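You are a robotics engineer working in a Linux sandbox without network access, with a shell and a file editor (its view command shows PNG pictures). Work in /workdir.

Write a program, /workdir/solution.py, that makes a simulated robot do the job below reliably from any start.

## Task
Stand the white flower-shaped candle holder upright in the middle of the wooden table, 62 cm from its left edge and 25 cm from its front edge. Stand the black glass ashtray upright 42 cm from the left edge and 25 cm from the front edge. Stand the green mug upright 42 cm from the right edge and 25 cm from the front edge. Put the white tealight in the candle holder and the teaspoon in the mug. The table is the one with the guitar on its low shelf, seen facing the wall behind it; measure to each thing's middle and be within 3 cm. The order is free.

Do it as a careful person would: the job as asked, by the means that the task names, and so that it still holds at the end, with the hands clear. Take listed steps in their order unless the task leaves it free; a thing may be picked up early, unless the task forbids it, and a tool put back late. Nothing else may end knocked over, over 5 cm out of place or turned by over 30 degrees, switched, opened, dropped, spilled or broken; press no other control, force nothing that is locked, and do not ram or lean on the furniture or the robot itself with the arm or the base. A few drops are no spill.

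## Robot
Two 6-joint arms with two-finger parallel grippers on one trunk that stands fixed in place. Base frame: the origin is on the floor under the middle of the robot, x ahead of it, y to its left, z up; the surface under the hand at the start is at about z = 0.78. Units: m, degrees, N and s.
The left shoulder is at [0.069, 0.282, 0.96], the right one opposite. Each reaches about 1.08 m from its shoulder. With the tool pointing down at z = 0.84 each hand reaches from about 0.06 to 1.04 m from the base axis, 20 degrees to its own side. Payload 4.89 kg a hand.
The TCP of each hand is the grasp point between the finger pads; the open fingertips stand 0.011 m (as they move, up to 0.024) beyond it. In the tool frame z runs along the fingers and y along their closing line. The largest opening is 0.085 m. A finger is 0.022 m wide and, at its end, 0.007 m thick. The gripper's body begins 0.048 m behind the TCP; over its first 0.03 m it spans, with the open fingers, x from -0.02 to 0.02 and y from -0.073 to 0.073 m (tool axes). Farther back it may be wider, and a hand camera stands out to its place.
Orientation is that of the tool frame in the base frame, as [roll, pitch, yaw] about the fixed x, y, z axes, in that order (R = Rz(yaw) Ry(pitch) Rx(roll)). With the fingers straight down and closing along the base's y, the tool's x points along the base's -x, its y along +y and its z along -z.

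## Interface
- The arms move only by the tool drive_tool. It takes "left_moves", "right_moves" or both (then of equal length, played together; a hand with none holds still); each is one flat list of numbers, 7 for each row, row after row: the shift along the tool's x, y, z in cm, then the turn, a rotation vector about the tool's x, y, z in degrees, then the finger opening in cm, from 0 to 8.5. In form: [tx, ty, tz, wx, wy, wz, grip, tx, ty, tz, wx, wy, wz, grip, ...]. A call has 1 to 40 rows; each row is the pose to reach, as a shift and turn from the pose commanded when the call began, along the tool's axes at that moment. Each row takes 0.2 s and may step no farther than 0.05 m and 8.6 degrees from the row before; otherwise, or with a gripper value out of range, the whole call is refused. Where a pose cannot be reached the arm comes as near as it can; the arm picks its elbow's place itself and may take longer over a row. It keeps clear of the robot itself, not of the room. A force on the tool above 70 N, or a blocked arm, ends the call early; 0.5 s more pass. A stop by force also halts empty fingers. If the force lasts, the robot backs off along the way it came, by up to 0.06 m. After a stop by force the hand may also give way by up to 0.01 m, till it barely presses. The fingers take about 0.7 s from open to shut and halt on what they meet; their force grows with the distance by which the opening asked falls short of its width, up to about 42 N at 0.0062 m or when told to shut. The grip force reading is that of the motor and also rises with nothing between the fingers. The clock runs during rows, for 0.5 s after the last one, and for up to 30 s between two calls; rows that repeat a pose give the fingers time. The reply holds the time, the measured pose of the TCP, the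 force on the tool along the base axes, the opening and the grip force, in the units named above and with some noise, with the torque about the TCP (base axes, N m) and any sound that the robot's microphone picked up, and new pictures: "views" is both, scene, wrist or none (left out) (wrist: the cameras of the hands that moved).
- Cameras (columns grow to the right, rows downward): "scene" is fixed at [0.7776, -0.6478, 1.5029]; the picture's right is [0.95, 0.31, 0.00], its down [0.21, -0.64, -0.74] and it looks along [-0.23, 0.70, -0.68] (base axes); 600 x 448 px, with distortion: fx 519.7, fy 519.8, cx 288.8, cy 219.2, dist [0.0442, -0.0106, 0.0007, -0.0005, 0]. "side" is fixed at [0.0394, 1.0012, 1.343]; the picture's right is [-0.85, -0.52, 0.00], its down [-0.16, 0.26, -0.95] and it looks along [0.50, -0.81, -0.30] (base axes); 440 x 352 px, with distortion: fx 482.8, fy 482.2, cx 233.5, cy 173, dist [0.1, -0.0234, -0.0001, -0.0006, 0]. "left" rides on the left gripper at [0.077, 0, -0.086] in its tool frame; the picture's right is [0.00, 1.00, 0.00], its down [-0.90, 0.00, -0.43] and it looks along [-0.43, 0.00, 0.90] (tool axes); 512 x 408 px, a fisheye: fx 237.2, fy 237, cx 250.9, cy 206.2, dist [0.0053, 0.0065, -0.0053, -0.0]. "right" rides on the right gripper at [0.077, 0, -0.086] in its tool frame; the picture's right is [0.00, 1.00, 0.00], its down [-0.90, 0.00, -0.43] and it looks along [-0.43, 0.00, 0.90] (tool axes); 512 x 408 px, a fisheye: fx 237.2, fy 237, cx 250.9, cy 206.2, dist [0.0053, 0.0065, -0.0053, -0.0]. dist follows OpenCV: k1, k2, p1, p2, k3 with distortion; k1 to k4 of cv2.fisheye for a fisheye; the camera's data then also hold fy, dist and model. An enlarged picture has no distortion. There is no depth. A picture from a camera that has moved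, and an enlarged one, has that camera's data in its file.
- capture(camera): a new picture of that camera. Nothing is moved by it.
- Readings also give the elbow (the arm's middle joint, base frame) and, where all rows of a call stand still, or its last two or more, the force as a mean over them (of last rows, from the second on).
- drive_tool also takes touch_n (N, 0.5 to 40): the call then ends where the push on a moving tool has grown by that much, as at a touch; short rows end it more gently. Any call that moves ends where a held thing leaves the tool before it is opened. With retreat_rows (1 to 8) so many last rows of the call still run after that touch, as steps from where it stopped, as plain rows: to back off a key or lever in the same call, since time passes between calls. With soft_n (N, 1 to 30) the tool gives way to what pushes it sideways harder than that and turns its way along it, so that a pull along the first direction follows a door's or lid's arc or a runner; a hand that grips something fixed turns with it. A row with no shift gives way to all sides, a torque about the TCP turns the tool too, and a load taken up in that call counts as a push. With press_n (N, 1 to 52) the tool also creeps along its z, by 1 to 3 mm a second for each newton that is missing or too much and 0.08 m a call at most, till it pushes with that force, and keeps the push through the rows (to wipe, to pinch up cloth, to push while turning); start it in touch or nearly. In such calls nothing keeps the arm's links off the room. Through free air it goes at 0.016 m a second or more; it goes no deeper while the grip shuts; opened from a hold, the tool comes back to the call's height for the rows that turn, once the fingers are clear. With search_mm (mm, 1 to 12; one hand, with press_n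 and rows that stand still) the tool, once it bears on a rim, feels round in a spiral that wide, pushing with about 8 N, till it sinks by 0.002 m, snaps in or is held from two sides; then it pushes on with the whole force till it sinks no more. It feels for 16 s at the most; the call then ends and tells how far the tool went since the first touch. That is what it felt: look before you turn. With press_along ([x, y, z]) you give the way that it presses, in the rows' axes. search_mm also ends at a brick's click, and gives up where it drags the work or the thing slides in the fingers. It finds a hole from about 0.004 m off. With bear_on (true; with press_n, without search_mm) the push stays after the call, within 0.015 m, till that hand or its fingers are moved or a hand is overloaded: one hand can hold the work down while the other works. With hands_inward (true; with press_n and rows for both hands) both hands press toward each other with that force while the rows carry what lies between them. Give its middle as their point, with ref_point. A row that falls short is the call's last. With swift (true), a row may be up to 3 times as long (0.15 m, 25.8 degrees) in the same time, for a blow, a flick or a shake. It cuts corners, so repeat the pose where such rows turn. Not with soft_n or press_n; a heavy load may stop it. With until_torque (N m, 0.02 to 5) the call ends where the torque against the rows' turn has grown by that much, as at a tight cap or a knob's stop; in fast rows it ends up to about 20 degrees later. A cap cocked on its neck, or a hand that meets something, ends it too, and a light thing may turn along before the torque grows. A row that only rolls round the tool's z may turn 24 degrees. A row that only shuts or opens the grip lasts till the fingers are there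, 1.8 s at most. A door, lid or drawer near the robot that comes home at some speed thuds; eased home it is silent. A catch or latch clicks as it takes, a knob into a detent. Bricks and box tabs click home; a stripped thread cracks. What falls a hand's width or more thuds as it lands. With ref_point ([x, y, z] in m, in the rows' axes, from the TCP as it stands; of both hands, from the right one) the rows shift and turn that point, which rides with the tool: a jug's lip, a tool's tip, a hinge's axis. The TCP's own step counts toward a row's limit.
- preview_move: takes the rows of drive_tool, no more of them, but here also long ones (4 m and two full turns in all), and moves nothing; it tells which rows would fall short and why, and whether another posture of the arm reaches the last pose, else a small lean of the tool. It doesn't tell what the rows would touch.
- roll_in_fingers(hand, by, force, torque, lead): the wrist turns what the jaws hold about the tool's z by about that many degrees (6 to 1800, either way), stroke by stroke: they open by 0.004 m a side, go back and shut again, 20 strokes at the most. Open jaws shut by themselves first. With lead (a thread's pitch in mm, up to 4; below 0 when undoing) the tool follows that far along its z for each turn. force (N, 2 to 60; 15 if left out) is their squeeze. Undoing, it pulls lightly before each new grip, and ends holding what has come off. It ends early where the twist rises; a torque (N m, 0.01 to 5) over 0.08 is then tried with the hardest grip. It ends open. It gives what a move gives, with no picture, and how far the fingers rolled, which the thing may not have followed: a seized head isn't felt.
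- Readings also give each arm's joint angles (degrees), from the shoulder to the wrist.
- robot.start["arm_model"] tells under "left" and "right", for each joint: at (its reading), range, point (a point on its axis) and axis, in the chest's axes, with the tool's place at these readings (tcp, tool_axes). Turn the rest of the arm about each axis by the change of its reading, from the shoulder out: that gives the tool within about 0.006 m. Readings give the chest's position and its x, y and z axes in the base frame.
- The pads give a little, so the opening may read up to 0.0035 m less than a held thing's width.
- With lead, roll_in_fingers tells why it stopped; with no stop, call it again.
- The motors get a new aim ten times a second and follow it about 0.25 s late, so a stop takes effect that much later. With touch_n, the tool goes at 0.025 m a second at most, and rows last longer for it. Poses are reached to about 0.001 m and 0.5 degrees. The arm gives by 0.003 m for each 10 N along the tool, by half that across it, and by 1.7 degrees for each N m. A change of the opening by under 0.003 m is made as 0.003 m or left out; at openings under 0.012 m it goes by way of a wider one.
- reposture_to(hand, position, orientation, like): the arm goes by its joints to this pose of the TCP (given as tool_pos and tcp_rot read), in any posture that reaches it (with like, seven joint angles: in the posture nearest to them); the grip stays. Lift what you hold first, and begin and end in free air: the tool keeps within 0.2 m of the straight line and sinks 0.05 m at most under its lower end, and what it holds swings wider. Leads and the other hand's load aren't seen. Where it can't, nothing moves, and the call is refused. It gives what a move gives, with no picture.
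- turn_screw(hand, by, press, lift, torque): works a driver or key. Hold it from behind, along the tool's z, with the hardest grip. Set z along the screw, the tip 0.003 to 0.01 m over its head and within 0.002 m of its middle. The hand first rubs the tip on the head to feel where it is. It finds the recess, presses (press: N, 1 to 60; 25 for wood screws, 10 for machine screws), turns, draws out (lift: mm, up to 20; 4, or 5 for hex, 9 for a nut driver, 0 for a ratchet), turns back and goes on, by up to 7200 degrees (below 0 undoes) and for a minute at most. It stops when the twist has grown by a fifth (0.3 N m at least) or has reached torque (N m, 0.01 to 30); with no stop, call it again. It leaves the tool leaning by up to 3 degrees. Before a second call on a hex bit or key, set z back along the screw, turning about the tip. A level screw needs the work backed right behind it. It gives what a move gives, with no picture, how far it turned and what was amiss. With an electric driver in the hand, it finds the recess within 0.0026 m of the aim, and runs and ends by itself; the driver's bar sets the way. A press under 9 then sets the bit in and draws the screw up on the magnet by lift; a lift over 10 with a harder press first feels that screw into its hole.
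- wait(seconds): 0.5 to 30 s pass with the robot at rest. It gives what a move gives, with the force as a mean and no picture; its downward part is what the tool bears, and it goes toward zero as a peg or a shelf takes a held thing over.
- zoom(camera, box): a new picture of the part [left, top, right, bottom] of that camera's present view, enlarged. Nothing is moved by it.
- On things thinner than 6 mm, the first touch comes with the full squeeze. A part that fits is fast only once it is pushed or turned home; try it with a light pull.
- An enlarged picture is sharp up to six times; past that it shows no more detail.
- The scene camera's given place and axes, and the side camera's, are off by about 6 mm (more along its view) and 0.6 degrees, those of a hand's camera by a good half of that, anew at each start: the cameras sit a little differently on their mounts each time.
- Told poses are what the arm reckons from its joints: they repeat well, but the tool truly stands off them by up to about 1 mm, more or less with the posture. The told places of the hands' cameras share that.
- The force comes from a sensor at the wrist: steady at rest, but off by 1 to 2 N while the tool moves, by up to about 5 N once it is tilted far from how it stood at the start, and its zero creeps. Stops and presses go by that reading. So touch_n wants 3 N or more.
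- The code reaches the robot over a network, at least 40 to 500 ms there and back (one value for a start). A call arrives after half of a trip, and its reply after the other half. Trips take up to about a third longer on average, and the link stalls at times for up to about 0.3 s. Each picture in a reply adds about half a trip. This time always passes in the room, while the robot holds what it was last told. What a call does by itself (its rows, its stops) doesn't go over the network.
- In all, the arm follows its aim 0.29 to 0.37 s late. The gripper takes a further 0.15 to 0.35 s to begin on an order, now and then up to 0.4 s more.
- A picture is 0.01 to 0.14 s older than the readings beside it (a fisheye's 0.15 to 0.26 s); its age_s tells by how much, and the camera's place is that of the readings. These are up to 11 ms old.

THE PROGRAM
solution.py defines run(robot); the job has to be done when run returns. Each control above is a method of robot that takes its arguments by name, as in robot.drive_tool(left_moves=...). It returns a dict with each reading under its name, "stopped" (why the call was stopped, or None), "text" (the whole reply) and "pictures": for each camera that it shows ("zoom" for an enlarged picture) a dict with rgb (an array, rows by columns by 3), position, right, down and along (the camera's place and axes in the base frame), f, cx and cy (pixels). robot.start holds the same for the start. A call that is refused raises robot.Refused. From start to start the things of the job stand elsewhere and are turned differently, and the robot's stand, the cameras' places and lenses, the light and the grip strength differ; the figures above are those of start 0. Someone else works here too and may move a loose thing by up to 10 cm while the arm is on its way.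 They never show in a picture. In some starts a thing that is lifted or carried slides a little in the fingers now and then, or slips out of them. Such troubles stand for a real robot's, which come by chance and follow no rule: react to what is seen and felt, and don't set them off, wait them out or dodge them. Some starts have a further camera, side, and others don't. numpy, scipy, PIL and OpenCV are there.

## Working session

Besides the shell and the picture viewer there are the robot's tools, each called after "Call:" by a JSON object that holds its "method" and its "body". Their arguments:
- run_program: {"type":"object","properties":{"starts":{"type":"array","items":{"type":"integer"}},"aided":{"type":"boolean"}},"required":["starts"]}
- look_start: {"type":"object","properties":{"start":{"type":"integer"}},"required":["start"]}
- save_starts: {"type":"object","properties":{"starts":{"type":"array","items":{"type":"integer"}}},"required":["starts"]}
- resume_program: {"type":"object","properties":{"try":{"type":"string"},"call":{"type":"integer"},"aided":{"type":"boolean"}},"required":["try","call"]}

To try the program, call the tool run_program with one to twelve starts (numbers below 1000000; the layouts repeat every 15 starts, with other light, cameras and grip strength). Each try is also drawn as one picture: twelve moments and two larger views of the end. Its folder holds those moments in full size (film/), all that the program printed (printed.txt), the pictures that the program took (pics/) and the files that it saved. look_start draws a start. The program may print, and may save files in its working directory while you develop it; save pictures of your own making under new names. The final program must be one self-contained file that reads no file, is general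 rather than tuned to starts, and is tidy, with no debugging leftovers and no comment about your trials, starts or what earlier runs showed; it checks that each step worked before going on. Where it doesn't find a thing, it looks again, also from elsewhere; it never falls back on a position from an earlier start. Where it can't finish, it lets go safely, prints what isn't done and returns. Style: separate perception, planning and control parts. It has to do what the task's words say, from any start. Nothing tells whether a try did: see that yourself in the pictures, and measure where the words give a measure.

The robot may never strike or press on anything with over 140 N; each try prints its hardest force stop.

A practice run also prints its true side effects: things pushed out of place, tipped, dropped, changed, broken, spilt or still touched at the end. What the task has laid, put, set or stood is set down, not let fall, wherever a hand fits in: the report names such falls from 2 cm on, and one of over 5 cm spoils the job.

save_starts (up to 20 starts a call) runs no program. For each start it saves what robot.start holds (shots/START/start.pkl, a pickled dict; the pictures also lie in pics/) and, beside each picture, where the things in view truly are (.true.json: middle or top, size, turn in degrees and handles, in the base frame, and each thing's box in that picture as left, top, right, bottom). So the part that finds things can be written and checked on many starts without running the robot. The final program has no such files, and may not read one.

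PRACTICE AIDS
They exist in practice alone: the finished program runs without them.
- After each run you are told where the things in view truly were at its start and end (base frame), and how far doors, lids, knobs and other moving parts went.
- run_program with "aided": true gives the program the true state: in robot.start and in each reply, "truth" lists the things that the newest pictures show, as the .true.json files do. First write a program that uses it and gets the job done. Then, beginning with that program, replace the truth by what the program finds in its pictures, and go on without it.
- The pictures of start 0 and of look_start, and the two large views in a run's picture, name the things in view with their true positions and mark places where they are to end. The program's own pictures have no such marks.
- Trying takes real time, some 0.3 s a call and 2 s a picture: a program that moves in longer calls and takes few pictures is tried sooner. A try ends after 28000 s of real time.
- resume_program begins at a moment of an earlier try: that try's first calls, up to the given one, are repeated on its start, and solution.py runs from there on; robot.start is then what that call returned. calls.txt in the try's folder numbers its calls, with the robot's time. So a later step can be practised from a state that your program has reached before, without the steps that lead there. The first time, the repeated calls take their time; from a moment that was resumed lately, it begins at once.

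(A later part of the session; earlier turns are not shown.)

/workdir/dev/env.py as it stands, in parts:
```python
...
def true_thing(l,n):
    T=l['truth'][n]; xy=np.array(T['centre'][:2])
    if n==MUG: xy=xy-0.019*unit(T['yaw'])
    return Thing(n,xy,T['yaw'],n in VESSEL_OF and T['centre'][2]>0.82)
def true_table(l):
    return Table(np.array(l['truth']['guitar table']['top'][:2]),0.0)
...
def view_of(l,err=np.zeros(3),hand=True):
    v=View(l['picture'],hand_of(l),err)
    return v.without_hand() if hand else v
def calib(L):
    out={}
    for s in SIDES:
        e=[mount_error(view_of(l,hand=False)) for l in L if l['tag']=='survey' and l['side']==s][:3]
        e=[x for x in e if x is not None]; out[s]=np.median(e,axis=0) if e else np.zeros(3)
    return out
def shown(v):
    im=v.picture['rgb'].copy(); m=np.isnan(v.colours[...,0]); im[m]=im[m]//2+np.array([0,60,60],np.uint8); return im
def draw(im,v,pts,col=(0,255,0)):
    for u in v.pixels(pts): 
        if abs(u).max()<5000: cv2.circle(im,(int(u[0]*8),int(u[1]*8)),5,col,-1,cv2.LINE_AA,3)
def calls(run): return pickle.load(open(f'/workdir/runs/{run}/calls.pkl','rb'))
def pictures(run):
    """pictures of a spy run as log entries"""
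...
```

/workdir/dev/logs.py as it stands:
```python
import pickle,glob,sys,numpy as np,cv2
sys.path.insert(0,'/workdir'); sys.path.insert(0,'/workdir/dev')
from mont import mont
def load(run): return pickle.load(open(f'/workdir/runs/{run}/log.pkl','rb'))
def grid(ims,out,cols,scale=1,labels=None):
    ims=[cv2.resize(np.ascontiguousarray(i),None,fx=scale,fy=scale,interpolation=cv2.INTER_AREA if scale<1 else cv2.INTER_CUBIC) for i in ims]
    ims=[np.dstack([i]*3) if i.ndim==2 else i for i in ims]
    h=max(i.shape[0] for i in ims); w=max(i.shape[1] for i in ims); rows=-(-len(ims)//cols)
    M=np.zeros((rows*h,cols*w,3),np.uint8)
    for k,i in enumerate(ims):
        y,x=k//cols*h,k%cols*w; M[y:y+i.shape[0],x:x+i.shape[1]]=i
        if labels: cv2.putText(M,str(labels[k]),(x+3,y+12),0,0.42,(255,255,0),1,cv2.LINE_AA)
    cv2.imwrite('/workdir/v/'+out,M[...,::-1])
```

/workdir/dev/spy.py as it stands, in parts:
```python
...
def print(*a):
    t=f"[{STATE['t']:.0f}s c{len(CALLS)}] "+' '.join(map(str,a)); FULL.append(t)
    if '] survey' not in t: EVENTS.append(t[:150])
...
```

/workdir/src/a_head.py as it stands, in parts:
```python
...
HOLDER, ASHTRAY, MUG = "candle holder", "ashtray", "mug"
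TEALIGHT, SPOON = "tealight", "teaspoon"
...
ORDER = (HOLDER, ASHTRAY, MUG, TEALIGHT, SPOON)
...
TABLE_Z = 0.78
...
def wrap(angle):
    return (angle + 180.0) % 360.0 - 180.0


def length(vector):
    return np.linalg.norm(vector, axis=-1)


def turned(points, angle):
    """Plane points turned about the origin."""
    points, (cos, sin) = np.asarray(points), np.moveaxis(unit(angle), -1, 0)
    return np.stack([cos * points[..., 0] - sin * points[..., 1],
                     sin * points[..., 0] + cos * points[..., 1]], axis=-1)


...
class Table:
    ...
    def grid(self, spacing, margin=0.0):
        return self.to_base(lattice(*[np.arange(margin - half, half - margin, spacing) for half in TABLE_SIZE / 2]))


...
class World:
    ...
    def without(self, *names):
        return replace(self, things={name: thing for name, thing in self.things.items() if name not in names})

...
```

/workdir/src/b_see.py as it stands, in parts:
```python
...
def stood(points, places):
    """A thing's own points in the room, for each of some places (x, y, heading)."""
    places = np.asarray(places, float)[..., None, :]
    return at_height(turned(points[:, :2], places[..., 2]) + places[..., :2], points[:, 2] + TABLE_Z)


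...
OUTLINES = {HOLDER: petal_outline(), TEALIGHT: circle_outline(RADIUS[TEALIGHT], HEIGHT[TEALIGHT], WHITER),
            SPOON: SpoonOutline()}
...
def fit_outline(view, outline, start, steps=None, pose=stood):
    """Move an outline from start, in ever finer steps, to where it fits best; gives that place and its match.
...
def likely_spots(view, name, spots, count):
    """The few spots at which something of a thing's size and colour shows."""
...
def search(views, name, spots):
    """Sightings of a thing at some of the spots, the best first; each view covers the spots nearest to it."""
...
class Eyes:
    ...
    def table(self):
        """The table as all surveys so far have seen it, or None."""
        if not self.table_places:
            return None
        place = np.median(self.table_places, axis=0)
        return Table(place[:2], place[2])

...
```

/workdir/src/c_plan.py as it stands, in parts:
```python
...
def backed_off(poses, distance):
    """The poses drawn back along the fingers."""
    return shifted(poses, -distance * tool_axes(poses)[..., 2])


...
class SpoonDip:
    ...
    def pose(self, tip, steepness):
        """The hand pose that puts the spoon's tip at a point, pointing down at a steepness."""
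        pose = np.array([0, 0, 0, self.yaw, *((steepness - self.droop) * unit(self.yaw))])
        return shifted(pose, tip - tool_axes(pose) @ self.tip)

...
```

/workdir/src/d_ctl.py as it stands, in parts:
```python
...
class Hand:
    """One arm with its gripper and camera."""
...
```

```bash
cd /workdir && sed -n 330,600p src/c_plan.py; cat dev/env.py dev/spy.py
```

```text
    def yaw(self):
        """Of the hand at the end of the move."""
        return self.grip[3] + self.turn

    @property
    def waiting_spot(self):
        """Where the carry ends: over the target, or beside a vessel so that the camera sees it."""
        if self.goal.into == HOLDER:
            return self.target + 0.05 * unit(self.yaw)
        if self.goal.into == MUG:
            side = unit(self.yaw + 90)
            return self.target + 0.095 * side * (1 if (self.thing.xy - self.target) @ side > 0 else -1)
        return self.target

    def load_posts(self, feet, turns):
        """Posts (x, y, underside, radius) that cover the thing with its foot at several places."""
        posts = replace(self.thing, xy=np.zeros(2)).posts
        xy = feet[:, None, :2] + turned(posts[None, :, :2], turns[:, None])
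        return at_height(at_height(xy, feet[:, None, 2]), posts[:, 3])

    def is_like(self, other):
        """Whether both take the thing where it now is, with the same arm, at the same part and from the same side."""
        def in_own_frame(move):
            grip = backed_off(move.grip, -fingertip_reach(move.grips.width[1]))
            return placed(grip, np.zeros(3), -move.thing.heading if move.thing.name == SPOON else 0.0)

        if (self.thing.name, self.arm.side) != (other.thing.name, other.arm.side):
            return False
        change = in_own_frame(self) - in_own_frame(other)
        return length(self.thing.xy - other.thing.xy) < 0.03 and length(change[:2]) < 0.012 and abs(wrap(change[3])) < 25

    def outcome(self, world):
        for name in world.contents(self.thing.name):
            world = world.including(Thing(name, self.target, world.things[name].heading + self.turn, True))
        return world.including(Thing(self.thing.name, self.target, self.thing.heading + self.turn, bool(self.goal.into)))


class SpoonDip:
    """How a held spoon is stood into the mug: the hand tips over until the bowl points down."""

    def __init__(self, move):
        axes, way = tool_axes(move.grip), at_height(unit(move.thing.heading), 0.0)
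        self.tip = axes.T @ (way * RADIUS[SPOON] + UP * 0.009 - move.grip[:3]) * [1, 0, 1]
        self.droop = bearing((axes.T @ way)[::2])       # of the spoon under an upright hand
        self.yaw, self.mug_xy = move.yaw, move.target
        way, rim = unit(self.yaw), TABLE_Z + HEIGHT[MUG]
        self.near_rim = at_height(self.mug_xy - 0.037 * way, rim)
        self.over = self.pose(at_height(self.mug_xy, rim + 0.02), 72)
        self.inside = self.pose(at_height(self.mug_xy - 0.004 * way, rim - 0.035), 72)
        self.bottom = self.pose(at_height(self.mug_xy - 0.017 * way, TABLE_Z + MUG_FLOOR), 70)

    def pose(self, tip, steepness):
        """The hand pose that puts the spoon's tip at a point, pointing down at a steepness."""
        pose = np.array([0, 0, 0, self.yaw, *((steepness - self.droop) * unit(self.yaw))])
        return shifted(pose, tip - tool_axes(pose) @ self.tip)

    def tip_at(self, pose):
        return pose[:3] + tool_axes(pose) @ self.tip

    def rim_room(self):
        """Between the fingers and the mug's rim when the spoon stands on the floor."""
        return (self.near_rim - self.bottom[:3]) @ tool_axes(self.bottom)[:, 0] - FINGER_HALF_WIDTH

    def swing(self, start):
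        """Hand poses that turn the spoon bowl down while its tip goes straight to above the mug."""
        tips = np.linspace(self.tip_at(start), self.tip_at(self.over), 19)
        steepnesses = np.linspace(start[4:] @ unit(self.yaw) + self.droop, 72, 19)
        return np.array([self.pose(tip, steepness) for tip, steepness in zip(tips[1:], steepnesses[1:])])


class Planner:
    MOVES_TRIED = 12

    def __init__(self, arms):
        self.arms = arms
        self.failures = []      # moves that went wrong; their like is shunned

    def other(self, arm):
        return self.arms["right" if arm.side == "left" else "left"]

    def surroundings(self, world, arm, *left_out):
        return Surroundings(world.without(*left_out), self.other(arm))

    # ---- what to do next ------------------------------------------------------

    @staticmethod
    def is_done(world, name, allowance=None):
        thing = world.things.get(name)
        if thing is None or name in VESSEL_OF:
            return bool(thing and thing.inside)
        return length(thing.middle - world.table.mark(name)) < (allowance or GOOD_ENOUGH[name])

    def ready(self, world):
        """The things that are not done and wait for no other."""
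        return [name for name in ORDER if name in world.things and not self.is_done(world, name)
                and (name in MARKS or self.is_done(world, VESSEL_OF[name]))]

    def next_move(self, world):
        """The next move toward the goal, or None."""
        return self.best_order(world, {})[1] or self.helping_move(world)

    def best_order(self, world, known):
        """The cost of the cheapest order that gets the most things done, and its first move."""
        waiting = frozenset(name for name in ORDER if not self.is_done(world, name))
        if waiting not in known:
            best = (100.0 * len(waiting), None)
            for name in self.ready(world):
                move = self.final_move(world, name)
                if move:
                    cost = move.cost + self.best_order(move.outcome(world), known)[0]
                    best = (cost, move) if cost < best[0] - 0.1 else best
            known[waiting] = best
        return known[waiting]

    def final_move(self, world, name):
        goal = Goal(into=VESSEL_OF[name]) if name in VESSEL_OF else Goal(spot=world.table.mark(name))
        return self.best_move(world, name, goal)

    def helping_move(self, world):
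        """Bring a thing to where it can be handled, or set one aside that is in the way."""
        for name in self.ready(world):
            in_the_way = [other for other in reversed(ORDER)
                          if other in world.things and other not in (name, VESSEL_OF.get(name))
                          and not world.things[other].inside
                          and self.final_move(world.without(other, *world.contents(other)), name)]
            for other in sorted([name, *in_the_way], key=lambda other: self.is_done(world, other)):
                options = list(islice(self.parking_moves(world, other, name), 8))
                if options:
                    return min(options, key=lambda move: move.cost)
        return None

    def parking_moves(self, world, name, for_name):
        """Moves of a thing to free spots, the nearest first, after which for_name can be finished."""
        thing, table = world.things[name], world.table
        if not any(self.pick_options(world, name, Goal(), arm) for arm in self.arms.values()):
            return
        spots = table.grid(0.06, RADIUS[name] + 0.04)
        spots = spots[np.abs(table.to_own(spots)[:, 1]) < 0.35]
        for xy in [table.mark(vessel) for vessel in MARKS if vessel != name] + list(world.clutter[:, :2]):
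            spots = spots[length(spots - xy) > RADIUS[name] + 0.075]
        headings = thing.heading + np.array([0, -60, 60, -110, 110]) if name == SPOON else [None]
        for spot, heading in product(spots[np.argsort(length(spots - thing.xy))][:40], headings):
            move = self.best_move(world, name, Goal(spot=spot, heading=heading))
            then = move and self.final_move(move.outcome(world), for_name)
            if then:
                yield replace(move, cost=move.cost + 2 * then.cost)

    # ---- one move -------------------------------------------------------------

    def best_move(self, world, name, goal):
        picks = [pick for arm in self.arms.values() for pick in self.pick_options(world, name, goal, arm)]
        return self.completed(world, picks)

    def revised(self, world, move, hand_pose):
        """The same move for the world as now seen, with a grip that suits the hand's present pose."""
        picks = self.pick_options(world, move.thing.name, move.goal, move.arm)
        for pick in picks:
            pick.cost += np.abs(pick.grip[3:] - hand_pose[3:]).sum() / 20
        return self.completed(world, picks)

    def rerouted(self, world, move):
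        """The rest of a move whose thing is held at its waiting spot, for the world as now seen."""
        held = replace(move.thing, xy=move.waiting_spot, heading=move.thing.heading + move.turn)
        grip = placed(move.grip, np.zeros(3), move.turn)
        return self.completed(world, [Move(held, move.goal, move.arm, move.grips, grip, 0.0)])

    def pick_options(self, world, name, goal, arm):
        """The ways in which an arm can take the thing where it stands."""
        thing = world.things[name]
        grips, foot = grips_for(thing), at_height(thing.xy, TABLE_Z)
        poses = arm.unwound(placed(grips.poses, foot))
        costs = self.surroundings(world, arm, name).access_cost(arm, poses, grips) + grips.costs
        picks = [Move(thing, goal, arm, grips, shifted(pose, -foot), cost)
                 for pose, cost in zip(poses, costs) if np.isfinite(cost)]
        for pick, failure in product(picks, self.failures):
            pick.cost += 1.5 * pick.is_like(failure)
        return picks

    def completed(self, world, picks):
        """The cheapest whole move that begins with one of the picks, or None."""
        moves = []
        for pick in sorted(picks, key=lambda move: move.cost):
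            if len(moves) >= self.MOVES_TRIED and pick.cost >= moves[self.MOVES_TRIED - 1].cost:
                break
            options = self.dip_options(world, pick) if pick.goal.into == MUG else self.place_options(world, pick)
            options = [replace(move, cost=move.cost + abs(move.turn) / 150) for move in options]
            moves += sorted(options, key=lambda move: move.cost)[:4]
            moves.sort(key=lambda move: move.cost)
        best = None
        for move in moves[:self.MOVES_TRIED]:
            if best and move.cost > best.cost - 0.2:
                break
            path, strain = self.carry_path(world, move)
            if path is not None and (not best or move.cost + strain < best.cost):
                best = replace(move, path=path, cost=move.cost + strain)
        return best

    def place_options(self, world, pick):
        """The pick completed by each turn with which the thing can be set down at its goal."""
        thing, goal = pick.thing, pick.goal
        turns = around(8, 15.0) if goal.heading is None else np.array([wrap(goal.heading - thing.heading)])
        spot = world.things[goal.into].xy if goal.into else goal.spot
        targets = np.array([2 * spot - Thing(thing.name, spot, thing.heading + turn).middle for turn in turns])
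        feet = at_height(targets, TABLE_Z + HEIGHT.get(goal.into, 0.0))
        room = self.surroundings(world, pick.arm, thing.name, goal.into, *world.contents(thing.name))
        costs = pick.cost + room.access_cost(pick.arm, placed(pick.grip, feet, turns), pick.grips)
        if not goal.into:
            costs = costs + room.crowding(pick.load_posts(feet, turns), on_table=True)
        return [replace(pick, target=target, turn=turn, cost=cost)
                for target, turn, cost in zip(targets, turns, costs) if np.isfinite(cost)]

    def dip_options(self, world, pick):
        """The pick completed by each turn with which the spoon can be stood into the mug."""
        arm, mug = pick.arm, world.things[MUG]
        moves = [replace(pick, target=mug.xy, turn=yaw - pick.grip[3]) for yaw in around(8, 15.0)]
        dip = SpoonDip(moves[8])
        if abs(dip.droop) > 90 or dip.rim_room() < -0.006:
            return []
        axis = at_height(mug.xy, 0.0)
        stages = shifted([dip.over, dip.inside, dip.bottom, backed_off(dip.bottom, pick.grips.run_up)], -axis)
        poses = placed(stages[:, None], axis, around(8, 15.0))
        room, body = self.surroundings(world, arm, SPOON, MUG), arm.body(poses, pick.grips.opening)
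        costs = pick.cost + room.crowding(body).max(axis=0) + 2 * (1 - arm.posture(poses[0])["wrist_sine"])
        is_free = (arm.spare_reach(poses) > 0) & (room.gap_to(body, mug.posts[1:]) > LEAST_GAP)
        return [replace(move, cost=cost)
                for move, cost, free in zip(moves, costs, is_free.all(axis=0)) if free and np.isfinite(cost)]

    # ---- the carry ------------------------------------------------------------

    def carry_path(self, world, move):
        """Hand poses that take the thing low over the table and round obstacles, and their cost."""
        start, end = move.thing.xy, move.waiting_spot
        vias = np.vstack([(start + end) / 2, world.table.grid(0.055, 0.05)])
        detours = 3 * (length(vias - start) + length(vias - end) - length(end - start))
        room = self.surroundings(world, move.arm, move.thing.name, *world.contents(move.thing.name))
        best_path, best_cost = None, np.inf
        for index in np.argsort(detours)[:80]:
            if detours[index] >= best_cost - 0.02:
                break
            path, strain = self.path_through([start, vias[index], end], move, room)
            if detours[index] + strain < best_cost:
                best_path, best_cost = path, detours[index] + strain
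        return best_path, best_cost

    @staticmethod
    def path_through(corners, move, room):
        """The carry through corner points, and a cost for how high obstacles force it."""
        legs = np.concatenate([[0.0], np.cumsum(length(np.diff(corners, axis=0)) + 1e-6)])
        count = int(np.ceil(max(legs[-1] / 0.012, abs(move.turn) / 3.5, 2)))
        done = np.linspace(0, legs[-1], count + 1)
        to_go = legs[-1] - done
        xy = np.stack([np.interp(done, legs, axis) for axis in np.transpose(corners)], axis=-1)
        height = np.full(count + 1, CARRY_HEIGHT)
        if move.goal.into:
            height = np.maximum(height, HEIGHT[move.goal.into] + 0.02 - np.maximum(to_go - 0.05, 0))
        feet, turns = at_height(xy, TABLE_Z + height), move.turn * done / legs[-1]
        poses = placed(move.grip, feet, turns)
        body = np.concatenate([move.arm.body(poses, move.grips.width[1]), move.load_posts(feet, turns)], axis=-2)
        berth = np.minimum(LEAST_GAP / 2 + np.minimum(done, to_go) / 4, 0.02)
        needed = room.lift_needed(body, berth[:, None, None])
        steps_away = np.abs(np.arange(count + 1)[:, None] - np.arange(count + 1))
        lift = (needed - 0.012 * np.maximum(steps_away - 1, 0)).max(axis=1)
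        poses[:, 2] += lift
        if lift.max() > 0.12 or move.arm.spare_reach(poses).min() < 0 or room.wall_gap(body).min() < 0:
            return None, np.inf
        return poses, 30 * lift.max() + 150 * lift.mean() * legs[-1]


import sys,pickle,glob,time,os
sys.path.insert(0,'/workdir/dev')
from logs import *
from types import SimpleNamespace as NS
for f in ('a_head','b_see','c_plan','d_ctl'): exec(compile(open(f'/workdir/src/{f}.py').read(),f,'exec'))
RUNS=[os.path.basename(p) for p in sorted(glob.glob('/workdir/runs/00[789]_*'))]
def true_thing(l,n):
    T=l['truth'][n]; xy=np.array(T['centre'][:2])
    if n==MUG: xy=xy-0.019*unit(T['yaw'])
    return Thing(n,xy,T['yaw'],n in VESSEL_OF and T['centre'][2]>0.82)
def true_table(l):
    return Table(np.array(l['truth']['guitar table']['top'][:2]),0.0)
def hand_of(l): return NS(side=l['side'],pose=l['pose'],opening=l['opening'],picture=lambda:l['picture'])
def view_of(l,err=np.zeros(3),hand=True):
    v=View(l['picture'],hand_of(l),err)
    return v.without_hand() if hand else v
def calib(L):
    out={}
    for s in SIDES:
        e=[mount_error(view_of(l,hand=False)) for l in L if l['tag']=='survey' and l['side']==s][:3]
        e=[x for x in e if x is not None]; out[s]=np.median(e,axis=0) if e else np.zeros(3)
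    return out
def shown(v):
    im=v.picture['rgb'].copy(); m=np.isnan(v.colours[...,0]); im[m]=im[m]//2+np.array([0,60,60],np.uint8); return im
def draw(im,v,pts,col=(0,255,0)):
    for u in v.pixels(pts): 
        if abs(u).max()<5000: cv2.circle(im,(int(u[0]*8),int(u[1]*8)),5,col,-1,cv2.LINE_AA,3)
def calls(run): return pickle.load(open(f'/workdir/runs/{run}/calls.pkl','rb'))
def pictures(run):
    """pictures of a spy run as log entries"""
    C=calls(run); start=C[0]['reply']; H={s:Hand(NS(start=start),s) for s in SIDES}; L=[]
    import re
    PR=[(int(a),b) for a,b in re.findall(r'c(\d+)\] > (.*?) (?:left|right)',open(f'/workdir/runs/{run}/'+('printed.txt' if run<'013' else 'full.txt')).read().split('-----')[0])]
    for i,c in enumerate(C):
        r=c.get('reply')
        if not r: continue
        if 'left_tool_pos' in r or 'right_tool_pos' in r:
            for s in SIDES:
                if s+'_tool_pos' in r: H[s].reading=r
        if c['name'] in('capture','zoom'):
            s=c['kw']['camera']; st=c['stack']
            tag='survey' if 'overview' in st else 'zoom' if c['name']=='zoom' else 'hover' if 'approach' in st else 'runup' if 'take' in st else 'carry' if 'carry' in st else 'dip' if 'dip_spoon' in st else st[-3]
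            if tag in('hover','runup','carry','dip') and c['truth']:
                p=H[s].pose; opts=[MUG] if tag=='dip' else ORDER
                m=[x for x in PR if x[0]<=i]; about=m[-1][1] if m else None
                if tag=='carry': about=VESSEL_OF[about]
                if tag=='dip': about=MUG
                c['about']=about
            L.append(dict(name=c.get('about'),i=i,tag=tag,side=s,picture=list(r['pictures'].values())[0],pose=H[s].pose,opening=H[s].opening,truth=c['truth'],stack=st))
    return L

def every_log():
    for p in sorted(glob.glob('/workdir/runs/0*')):
        r=os.path.basename(p); n=int(r[:3])
        if n in(7,8,9):
            L=load(r)
            for l in L: l['tag'],_,l['name']=l['tag'].partition(':')
            yield r,L
        elif n>=12 and os.path.exists(p+'/calls.pkl'):
            L=pictures(r)
            if L and L[0]['truth']: yield r,L


# ---- development wrapper: logs only, the program above does not see the truth
import pickle, sys, time as _time, traceback
NAMES={'tealight holder':HOLDER,'glass ashtray':ASHTRAY,'mug':MUG,'unlit tealight':TEALIGHT,'teaspoon':SPOON}
CALLS=[]; TRUTH={}; EVENTS=[]; FULL=[]; STATE=dict(t=0.0,held=None); _print=print
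def print(*a):
    t=f"[{STATE['t']:.0f}s c{len(CALLS)}] "+' '.join(map(str,a)); FULL.append(t)
    if '] survey' not in t: EVENTS.append(t[:150])
class Spy:
    def __init__(s,r):
        s._r=r; s.Refused=r.Refused; s.note(r.start); s.start={k:v for k,v in r.start.items() if k!='truth'}
        CALLS.append(dict(name='start',kw={},reply=s.start,truth=dict(TRUTH),stack=[]))
    def note(s,rep):
        STATE['t']=rep.get('time',STATE['t'])
        for t in rep.get('truth') or []:
            k=NAMES.get(t['name'],t['name']); o=TRUTH.get(k)
            if o and 'centre' in t and 'size' in t and k!=STATE['held'] and np.linalg.norm(np.subtract(o['centre'],t['centre']))>0.008: print('  MOVED',k,o['centre'],t['centre'],t['tilt'])
            TRUTH[k]=t
    def __getattr__(s,n):
        def f(**kw):
            stack=[x.name for x in traceback.extract_stack()[:-1]]; stack=stack[stack.index('run'):]
            try: rep=getattr(s._r,n)(**kw)
            except s.Refused as e:
                CALLS.append(dict(name=n,kw=kw,refused=str(e),truth=dict(TRUTH),stack=stack)); raise
            s.note(rep); rep={k:v for k,v in rep.items() if k!='truth'}
            CALLS.append(dict(name=n,kw=kw,reply=rep,truth=dict(TRUTH),stack=stack))
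            if n=='drive_tool':
                if rep['stopped'] and 'as much as was asked' not in rep['stopped']: print('  STOP',stack[-5:-3],rep['stopped'][:70])
                for l in rep['text'].split('\n'):
                    if 'sound' in l or 'short' in l or 'heard' in l: print('  TEXT',stack[-5:-3],l)
            return rep
        return f
_attempt=Job.attempt; _survey=Job.survey
def attempt(self,move):
    print(f"> {move.thing.name} {move.arm.side} {'in' if move.goal.into else np.round(move.goal.spot,2)} cost {move.cost:.1f}")
    STATE['held']=None; _attempt(self,move)
_grasp=Hand.grasp; _take=Job.take
def take(self,hand,move):
    def grasp(s,g): STATE['held']=move.thing.name; _grasp(s,g)
    Hand.grasp=grasp; return _take(self,hand,move)
def survey(self):
    n=len(CALLS); _survey(self); w=self.world; n=sum(c['name']=='capture' for c in CALLS[n:])
    if n>2: print('  looked from',n//2,'lookouts; missing',[x for x in ORDER if not w or x not in w.things])
    print('survey',w and {k[:5]:(np.round(v.xy,3).tolist(),round(v.heading),v.inside) for k,v in w.things.items()})
Job.attempt=attempt; Job.survey=survey; Job.take=take
def run(robot):
    try: Job(Spy(robot)).run()
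    finally:
        pickle.dump(CALLS,open('calls.pkl','wb')); open('full.txt','w').write('\n'.join(FULL)); _print('\n'.join(EVENTS))
```

```bash
cd /workdir && cat > dev/tfa.py <<'E'
exec(open('/workdir/dev/env.py').read())
ims=[];labs=[]
for run in ('014_start38','014_start40'):
    L=pictures(run); err=calib(L)
    print(open(f'runs/{run}/full.txt').read()[:200])
    for l in L:
        if l['tag']=='carry' and l['name']==HOLDER:
            v=view_of(l,err[l['side']]); T={n:true_thing(l,n) for n in ORDER}
            w=World(true_table(l),T); v=v.without(w.without(HOLDER,TEALIGHT).things.values())
            spots=w.table.grid(0.008); spots=spots[length(spots-T[HOLDER].xy)<0.17]
            S=search([v],HOLDER,spots)
            pl,m=fit_outline(v,OUTLINES[HOLDER],T[HOLDER].place)
            print(run,l['i'],l['side'],np.round(l['pose'],3),[(np.round(s.thing.xy-T[HOLDER].xy,3).tolist(),round(s.match,2)) for s in S],'at truth',np.round(pl-T[HOLDER].place,3),round(m,2))
            im=shown(v); draw(im,v,stood(OUTLINES[HOLDER].points,T[HOLDER].place)); ims.append(im); labs.append(f"{run} {l['i']}")
grid(ims,'fa.png',2,1.3,labs)
E
python3 dev/tfa.py
```

```text
[4s c6] survey {'mug': ([0.735, -0.172], -90, False), 'ashtr': ([0.895, 0.375], 0, False), 'candl': ([0.689, 0.32], 32, False), 'teali': ([0.787, 0.38], 0, False), 'teasp': ([0.6, 0.186], -89, False)}
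014_start38 72 left [ 8.42e-01  4.50e-02  8.75e-01  7.46e+01 -1.50e-01 -1.66e-01] [([-0.0, 0.0], 0.69), ([-0.053, 0.037], 0.2), ([-0.08, -0.017], 0.18)] at truth [-0.0000e+00  1.0000e-03  2.0381e+01] 0.61
014_start38 94 left [8.5700e-01 4.0000e-02 8.7600e-01 6.0399e+01 4.5800e-01 2.0000e-01] [([-0.0, 0.001], 0.62), ([-0.071, -0.013], 0.19), ([-0.071, -0.012], 0.19)] at truth [-0.0000e+00  1.0000e-03  2.0392e+01] 0.59
[4s c6] survey {'mug': ([0.676, -0.012], -90, False), 'ashtr': ([0.664, 0.427], 0, False), 'candl': ([0.791, 0.224], 0, False), 'teali': ([0.615, 0.253], 0, False), 'teasp': ([0.792, -0.143], 172, Fal
014_start40 145 right [ 8.44e-01 -6.00e-03  8.75e-01  7.48e+01 -1.23e-01 -7.00e-02] [([-0.001, 0.001], 0.59), ([0.033, -0.016], 0.2), ([-0.084, -0.017], 0.19)] at truth [-1.0000e-03  1.0000e-03  2.3189e+01] 0.6
014_start40 169 right [ 8.190e-01 -7.000e-03  8.740e-01  1.049e+02  7.100e-02  1.220e-01] [([-0.001, 0.0], 0.52), ([0.043, 0.0], 0.32), ([0.044, 0.002], 0.31)] at truth [-4.0000e-03  3.0000e-03 -1.1576e+01] 0.41
```

```bash
cd /workdir && cat runs/014_start38/full.txt | cut -c1-260; echo; cat runs/014_start40/full.txt | cut -c1-260
```

```text
[4s c6] survey {'mug': ([0.735, -0.172], -90, False), 'ashtr': ([0.895, 0.375], 0, False), 'candl': ([0.689, 0.32], 32, False), 'teali': ([0.787, 0.38], 0, False), 'teasp': ([0.6, 0.186], -89, False)}
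[4s c6] > candle holder left [ 0.83 -0.  ] cost 0.9
[53s c24] survey {'mug': ([0.735, -0.171], -90, False), 'ashtr': ([0.896, 0.375], 0, False), 'candl': ([0.831, -0.005], 17, False), 'teali': ([0.788, 0.38], 0, False), 'teasp': ([0.602, 0.186], -91, False)}
[53s c24] > ashtray left [0.84 0.2 ] cost 0.0
[89s c42] survey {'mug': ([0.735, -0.171], -90, False), 'ashtr': ([0.835, 0.192], 0, False), 'candl': ([0.831, -0.003], 17, False), 'teali': ([0.787, 0.381], 0, False), 'teasp': ([0.602, 0.186], -91, False)}
[89s c42] > mug right [ 0.84 -0.2 ] cost 0.0
[120s c60] survey {'mug': ([0.836, -0.192], -95, False), 'ashtr': ([0.836, 0.193], 0, False), 'candl': ([0.831, -0.003], 17, False), 'teali': ([0.788, 0.381], 0, False), 'teasp': ([0.602, 0.186], -91, False)}
[120s c60] > tealight left in cost 0.8
[150s c73] Trouble with the tealight: the candle holder is not where it was.
[171s c82] survey {'mug': ([0.836, -0.192], -95, False), 'ashtr': ([0.836, 0.192], 0, False), 'candl': ([0.831, -0.003], 17, False), 'teali': ([0.788, 0.382], 0, False), 'teasp': ([0.602, 0.186], -91, False)}
[171s c82] > tealight left in cost 1.9
[215s c104] survey {'mug': ([0.836, -0.191], -95, False), 'ashtr': ([0.836, 0.192], 0, False), 'candl': ([0.831, -0.003], 17, False), 'teali': ([0.832, -0.003], 0, True), 'teasp': ([0.602, 0.186], -91, False)}
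[215s c104] > teaspoon left [ 0.7  -0.09] cost 1.9
[280s c125] survey {'mug': ([0.837, -0.192], -95, False), 'ashtr': ([0.835, 0.192], 0, False), 'candl': ([0.831, -0.004], 17, False), 'teali': ([0.832, -0.004], 0, True), 'teasp': ([0.696, -0.094], -89, False)}
[280s c125] > teaspoon right in cost 0.9
[326s c152] survey {'mug': ([0.836, -0.192], -95, False), 'ashtr': ([0.836, 0.193], 0, False), 'candl': ([0.831, -0.003], 17, False), 'teali': ([0.832, -0.004], 0, True), 'teasp': ([0.836, -0.192], -94, True)}
[332s c154] The table is laid.

[4s c6] survey {'mug': ([0.676, -0.012], -90, False), 'ashtr': ([0.664, 0.427], 0, False), 'candl': ([0.791, 0.224], 0, False), 'teali': ([0.615, 0.253], 0, False), 'teasp': ([0.792, -0.143], 172, False)}
[4s c6] > mug right [ 0.83 -0.25] cost 0.5
[46s c26] survey {'mug': ([0.831, -0.244], -95, False), 'ashtr': ([0.664, 0.429], 0, False), 'candl': ([0.792, 0.223], 0, False), 'teali': ([0.616, 0.253], 0, False), 'teasp': ([0.792, -0.143], 172, False)}
[46s c26] > teaspoon right in cost 3.3
[67s c37]   STOP ['carry', 'go'] stopped in row 4 (right hand): the held thing left the tool; the comma
[68s c38] Trouble with the teaspoon: it slipped out of the right hand.
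[77s c47] survey {'mug': ([0.83, -0.244], -95, False), 'ashtr': ([0.665, 0.428], 0, False), 'candl': ([0.792, 0.223], 0, False), 'teali': ([0.617, 0.253], 0, False), 'teasp': ([0.792, -0.141], 168, False)}
[77s c47] > teaspoon right in cost 4.7
[98s c58]   STOP ['carry', 'go'] stopped in row 4 (right hand): the held thing left the tool; the comma
[99s c59] Trouble with the teaspoon: it slipped out of the right hand.
[108s c66] survey {'mug': ([0.831, -0.244], -95, False), 'ashtr': ([0.664, 0.428], 0, False), 'candl': ([0.792, 0.223], 0, False), 'teali': ([0.616, 0.253], 0, False), 'teasp': ([0.786, -0.153], 156, False)}
[108s c66] > teaspoon right in cost 7.0
[156s c93] survey {'mug': ([0.831, -0.243], -95, False), 'ashtr': ([0.664, 0.429], 0, False), 'candl': ([0.792, 0.223], 0, False), 'teali': ([0.616, 0.253], 0, False), 'teasp': ([0.831, -0.243], 166, True)}
[156s c93] > candle holder left [ 0.84 -0.05] cost 0.7
[197s c113] survey {'mug': ([0.831, -0.244], -90, False), 'ashtr': ([0.663, 0.429], 0, False), 'candl': ([0.831, -0.054], 0, False), 'teali': ([0.616, 0.253], 0, False), 'teasp': ([0.831, -0.244], 166, True)}
[197s c113] > ashtray left [0.84 0.15] cost 0.0
[232s c133] survey {'mug': ([0.831, -0.243], -95, False), 'ashtr': ([0.833, 0.144], 0, False), 'candl': ([0.831, -0.054], 0, False), 'teali': ([0.616, 0.253], 0, False), 'teasp': ([0.831, -0.243], 166, True)}
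[232s c133] > tealight right in cost 0.2
[260s c146] Trouble with the tealight: the candle holder is not where it was.
[281s c157] survey {'mug': ([0.831, -0.244], -95, False), 'ashtr': ([0.834, 0.144], 0, False), 'candl': ([0.833, -0.054], 0, False), 'teali': ([0.617, 0.252], 0, False), 'teasp': ([0.831, -0.244], 166, True)}
[281s c157] > tealight right in cost 0.2
[326s c181] survey {'mug': ([0.83, -0.243], -90, False), 'ashtr': ([0.834, 0.144], 0, False), 'candl': ([0.833, -0.054], 0, False), 'teali': ([0.829, -0.05], 0, True), 'teasp': ([0.83, -0.243], 164, True)}
[332s c183] The table is laid.
```

View /workdir/v/fa.png

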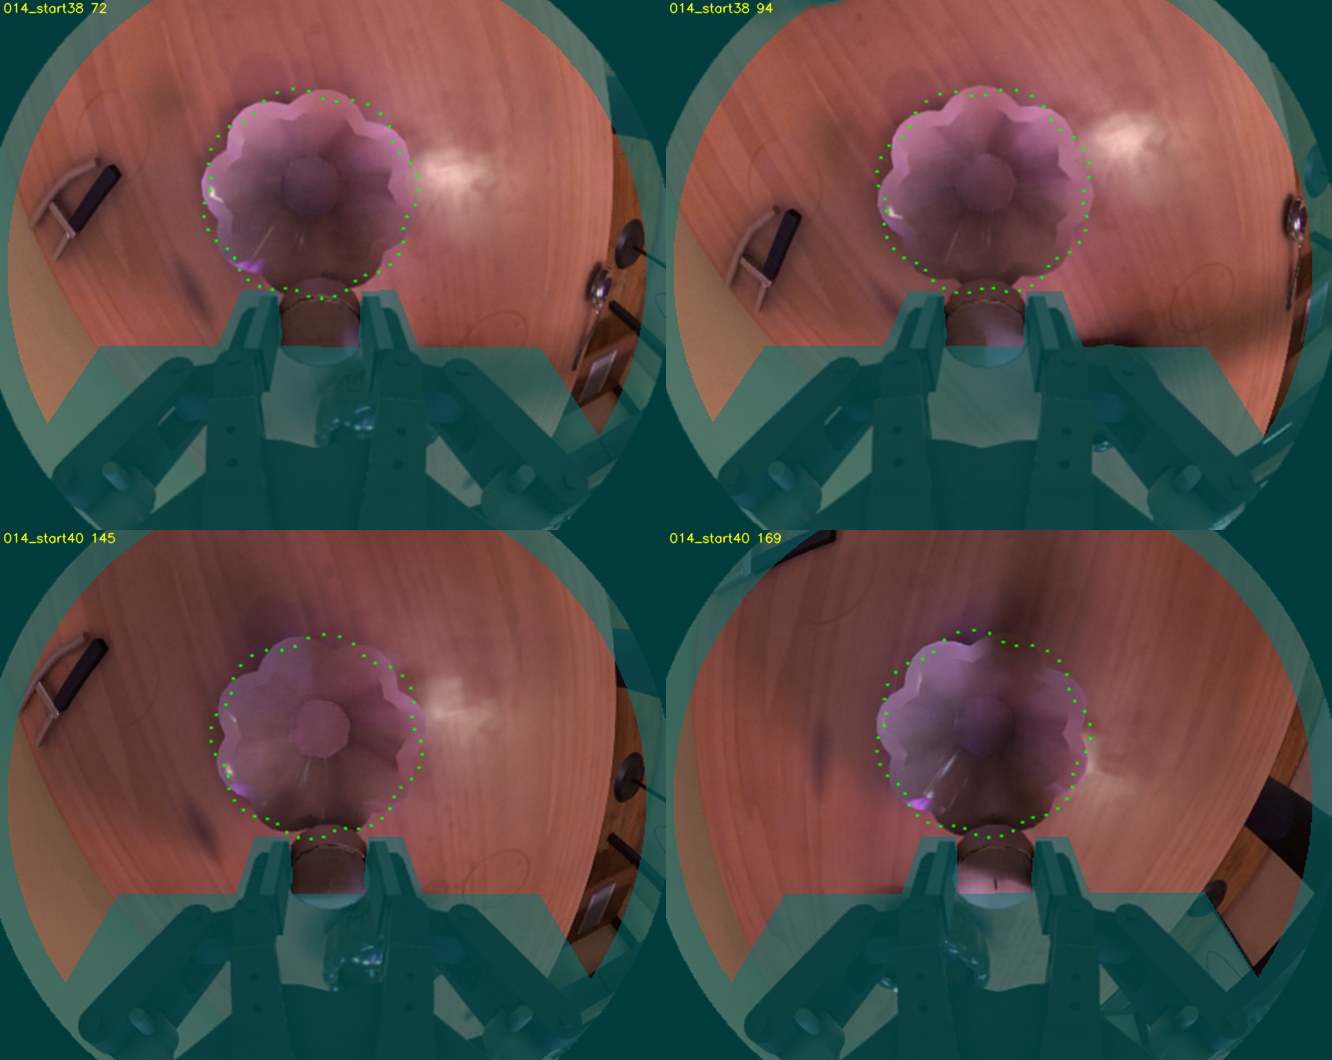

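```bash
cd /workdir && cat > dev/tfa2.py <<'E'
exec(open('/workdir/dev/env.py').read())
rng=np.random.default_rng(0)
for run in ('014_start38','014_start40'):
    L=pictures(run); err=calib(L)
    for l in L:
        if l['tag']=='carry' and l['name']==HOLDER:
            v=view_of(l,err[l['side']]); T={n:true_thing(l,n) for n in ORDER}
            w=World(true_table(l),T); v=v.without(w.without(HOLDER,TEALIGHT).things.values())
            out=[]
            for k in range(10):
                spots=w.table.grid(0.008)+rng.uniform(-.004,.004,2); spots=spots[length(spots-T[HOLDER].xy)<0.17]
                S=search([v],HOLDER,spots)
                ls=likely_spots(v,HOLDER,spots,6)
                out.append((round(S[0].match,2),[round(float(length(x-T[HOLDER].xy)),3) for x in ls]))
            print(run,l['i']); [print('  ',o) for o in out]
E
python3 dev/tfa2.py
```

```text
014_start38 72
   (0.69, [0.076, 0.076, 0.006, 0.074, 0.036, 0.04])
   (0.23, [0.073, 0.08, 0.04, 0.009, 0.044, 0.072])
   (0.31, [0.075, 0.074, 0.148, 0.009, 0.035, 0.038])
   (0.69, [0.076, 0.075, 0.008, 0.037, 0.045, 0.073])
   (0.69, [0.077, 0.073, 0.009, 0.037, 0.146, 0.044])
   (0.23, [0.075, 0.071, 0.038, 0.148, 0.007, 0.043])
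   (0.23, [0.074, 0.038, 0.071, 0.148, 0.007, 0.043])
   (0.23, [0.075, 0.075, 0.037, 0.005, 0.073, 0.041])
   (0.69, [0.072, 0.074, 0.006, 0.038, 0.132, 0.086])
   (0.69, [0.008, 0.079, 0.079, 0.076, 0.043, 0.047])
014_start38 94
   (0.62, [0.006, 0.065, 0.105, 0.079, 0.073, 0.041])
   (0.62, [0.068, 0.004, 0.074, 0.08, 0.037, 0.051])
   (0.62, [0.076, 0.006, 0.074, 0.063, 0.076, 0.109])
   (0.62, [0.073, 0.009, 0.073, 0.105, 0.044, 0.051])
   (0.62, [0.068, 0.004, 0.074, 0.08, 0.037, 0.051])
   (0.62, [0.076, 0.012, 0.063, 0.073, 0.108, 0.037])
   (0.62, [0.073, 0.008, 0.071, 0.104, 0.04, 0.126])
   (0.62, [0.077, 0.007, 0.074, 0.064, 0.101, 0.075])
   (0.62, [0.07, 0.009, 0.101, 0.063, 0.038, 0.131])
   (0.62, [0.074, 0.004, 0.071, 0.106, 0.071, 0.028])
014_start40 145
   (0.59, [0.08, 0.007, 0.083, 0.043, 0.048, 0.087])
   (0.59, [0.08, 0.007, 0.083, 0.043, 0.048, 0.087])
   (0.59, [0.008, 0.073, 0.08, 0.042, 0.022, 0.05])
   (0.6, [0.075, 0.042, 0.007, 0.08, 0.051, 0.023])
   (0.21, [0.076, 0.04, 0.048, 0.074, 0.092, 0.01])
   (0.21, [0.078, 0.079, 0.045, 0.006, 0.051, 0.041])
   (0.2, [0.077, 0.077, 0.046, 0.046, 0.006, 0.094])
   (0.6, [0.009, 0.075, 0.044, 0.081, 0.054, 0.089])
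   (0.6, [0.008, 0.043, 0.073, 0.079, 0.024, 0.051])
   (0.2, [0.074, 0.041, 0.081, 0.048, 0.021, 0.01])
014_start40 169
   (0.53, [0.04, 0.003, 0.055, 0.074, 0.043, 0.061])
   (0.53, [0.046, 0.002, 0.056, 0.032, 0.068, 0.023])
   (0.41, [0.047, 0.009, 0.057, 0.022, 0.069, 0.048])
   (0.52, [0.039, 0.011, 0.026, 0.055, 0.045, 0.067])
   (0.52, [0.04, 0.004, 0.056, 0.067, 0.044, 0.06])
   (0.52, [0.042, 0.006, 0.073, 0.046, 0.058, 0.054])
   (0.41, [0.041, 0.057, 0.005, 0.067, 0.045, 0.037])
   (0.41, [0.049, 0.007, 0.024, 0.059, 0.068, 0.043])
   (0.41, [0.034, 0.005, 0.073, 0.051, 0.045, 0.055])
   (0.41, [0.037, 0.004, 0.07, 0.056, 0.033, 0.061])
```

```bash
cd /workdir && cat > dev/tgrips.py <<'E'
exec(open('/workdir/dev/env.py').read())
for p in sorted(glob.glob('/workdir/runs/01[2-9]*')+glob.glob('/workdir/runs/02*')):
    r=os.path.basename(p)
    if not os.path.exists(p+'/calls.pkl'): continue
    C=calls(r); start=C[0]['reply']
    for i,c in enumerate(C):
        if 'grasp' in c['stack'] and 'reply' in c and c['truth']:
            side='left' if 'left_moves' in c['kw'] else 'right'
            h=Hand(NS(start=start),side); h.reading=c['reply']; pose=h.pose
            T=C[i-1]['truth'][SPOON]; xy=np.array(T['centre'][:2])
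            tip=backed_off(pose,-0.024)
            if length(tip[:2]-xy)>0.06 or tip[2]>0.80 or h.opening>0.02: continue
            own=turned(tip[:2]-xy,-T['yaw']); lean=turned(pose[4:],-T['yaw'])
            j=i+1; slip=''
            while j<len(C) and 'let_go' not in C[j]['stack']:
                s=C[j].get('reply',{}).get('stopped') or ''
                if 'left the tool' in s: slip+=f' SLIP@{j-i}'
                j+=1
            print(r,i,side,'own',np.round(own*1000),'z',round((tip[2]-TABLE_Z)*1000,1),'lean',np.round(lean),'askew',round(wrap(2*(pose[3]-T['yaw']))/2),'gap',round(h.opening*1000,1),slip)
E
python3 dev/tgrips.py
```

```text
012_start20 50 right own [-22.   2.] z 4.0 lean [ -0. -12.] askew -1 gap 7.3  SLIP@2
012_start20 68 right own [-17.   3.] z 3.8 lean [18. -1.] askew -1 gap 7.5 
012_start21 94 left own [-18.  -0.] z 4.1 lean [18. -0.] askew 0 gap 7.6  SLIP@1
012_start21 123 right own [-18.   1.] z 4.0 lean [18.  0.] askew 1 gap 7.6 
012_start22 111 right own [-16.  -1.] z 6.6 lean [33.  0.] askew 1 gap 7.6 
012_start22 198 right own [-18.   2.] z 3.9 lean [18.  0.] askew 1 gap 7.6 
012_start22 220 right own [-16.   0.] z 6.5 lean [33. -1.] askew -1 gap 7.6 
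012_start22 247 right own [-37.  -1.] z 3.8 lean [18. -0.] askew 0 gap 8.7 
012_start22 274 right own [-16.  -0.] z 6.3 lean [33. -0.] askew -1 gap 7.6 
012_start22 301 right own [-20.   2.] z 3.7 lean [18. -0.] askew -1 gap 7.6 
012_start22 323 right own [-37.   0.] z 3.8 lean [18.  0.] askew 0 gap 8.7 
012_start22 350 right own [-17.   0.] z 6.6 lean [33.  1.] askew 1 gap 7.6 
012_start22 377 right own [-38.  -0.] z 4.0 lean [18. -0.] askew 0 gap 8.7 
012_start22 404 right own [-18.  -0.] z 6.6 lean [33. -0.] askew -1 gap 7.6 
012_start22 431 right own [-35.  -0.] z 4.0 lean [18. -0.] askew 0 gap 8.7 
012_start22 458 right own [-13.  -1.] z 6.4 lean [33.  0.] askew 0 gap 7.1  SLIP@2
012_start22 476 right own [-18.  -1.] z 6.3 lean [33. -2.] askew -3 gap 7.6 
012_start22 504 right own [-37.  -1.] z 7.8 lean [18. -1.] askew -2 gap 3.2 
012_start27 47 right own [-15.  -1.] z 6.9 lean [33.  2.] askew 3 gap 7.6 
012_start27 74 right own [-16.  -1.] z 6.8 lean [33.  1.] askew 2 gap 7.6 
012_start27 162 left own [-23.  -1.] z 0.2 lean [-0.  0.] askew 0 gap 8.0 
012_start27 184 right own [-39.   1.] z 1.1 lean [-0. -0.] askew 0 gap 8.8 
013_start22 111 right own [-15.   0.] z 6.6 lean [33.  0.] askew 0 gap 7.6 
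013_start23 115 left own [-19.   1.] z 4.0 lean [18.  0.] askew 0 gap 7.6 
013_start23 136 right own [-14.  -2.] z 5.9 lean [33.  1.] askew 2 gap 7.6 
013_start24 33 right own [-21.  -0.] z 5.0 lean [-0. 12.] askew 0 gap 2.8 
013_start25 47 right own [-39.  -1.] z 5.7 lean [-0. 12.] askew 1 gap 0.0 
013_start25 65 right own [-39.   0.] z 5.9 lean [ 0. 12.] askew 0 gap 0.0 
013_start25 145 right own [-21.   1.] z 6.2 lean [-25.  -4.] askew 9 gap 6.8 
013_start25 167 right own [-17.   0.] z 4.3 lean [18.  0.] askew 1 gap 7.7 
013_start26 106 right own [-16.   0.] z 6.3 lean [33. -0.] askew 0 gap 7.7 
013_start28 96 right own [-15.  -1.] z 6.6 lean [33.  1.] askew 1 gap 7.7 
013_start29 35 right own [-21.   1.] z 0.7 lean [-0.  0.] askew 0 gap 8.0 
013_start30 92 right own [-15.   1.] z 7.1 lean [33.  1.] askew 0 gap 7.6 
014_start31 91 right own [-21.  -1.] z 4.2 lean [18. -0.] askew 0 gap 7.9 
014_start31 124 right own [-16.  -0.] z 6.7 lean [33. -1.] askew -1 gap 7.6 
014_start32 95 right own [-17.   1.] z 4.3 lean [18.  0.] askew 0 gap 7.5 
014_start33 33 right own [-17.   1.] z 3.6 lean [18.  0.] askew 0 gap 7.4 
014_start34 33 right own [-15.  -1.] z 6.4 lean [33.  2.] askew 3 gap 7.4 
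014_start35 37 right own [-21.   0.] z 0.8 lean [ 0. -0.] askew 1 gap 8.0 
014_start36 91 left own [-18.   1.] z 4.4 lean [18. -0.] askew -1 gap 7.6 
014_start36 112 right own [-15.  -1.] z 7.2 lean [33.  1.] askew 2 gap 7.6 
014_start37 33 right own [-17.   0.] z 6.7 lean [33.  0.] askew 0 gap 7.6 
014_start38 113 left own [-19.  -1.] z 4.3 lean [18. -1.] askew -1 gap 7.7 
014_start38 134 right own [-15.  -2.] z 6.5 lean [33.  1.] askew 2 gap 7.7 
014_start39 36 right own [-23.  -0.] z 5.7 lean [-0. 12.] askew 1 gap 7.3 
014_start40 35 right own [-23.   0.] z 7.5 lean [ 2. 12.] askew -8 gap 6.8  SLIP@1
014_start40 56 right own [-22.   1.] z 7.3 lean [ 2. 12.] askew -8 gap 6.8  SLIP@1
014_start40 75 right own [-23.   2.] z 5.5 lean [ 3. 12.] askew -13 gap 2.7 
014_start41 108 right own [-14.  -1.] z 7.1 lean [33. -0.] askew 0 gap 7.6 
014_start42 33 right own [-16.  -2.] z 7.0 lean [33.  1.] askew 3 gap 7.7 
```

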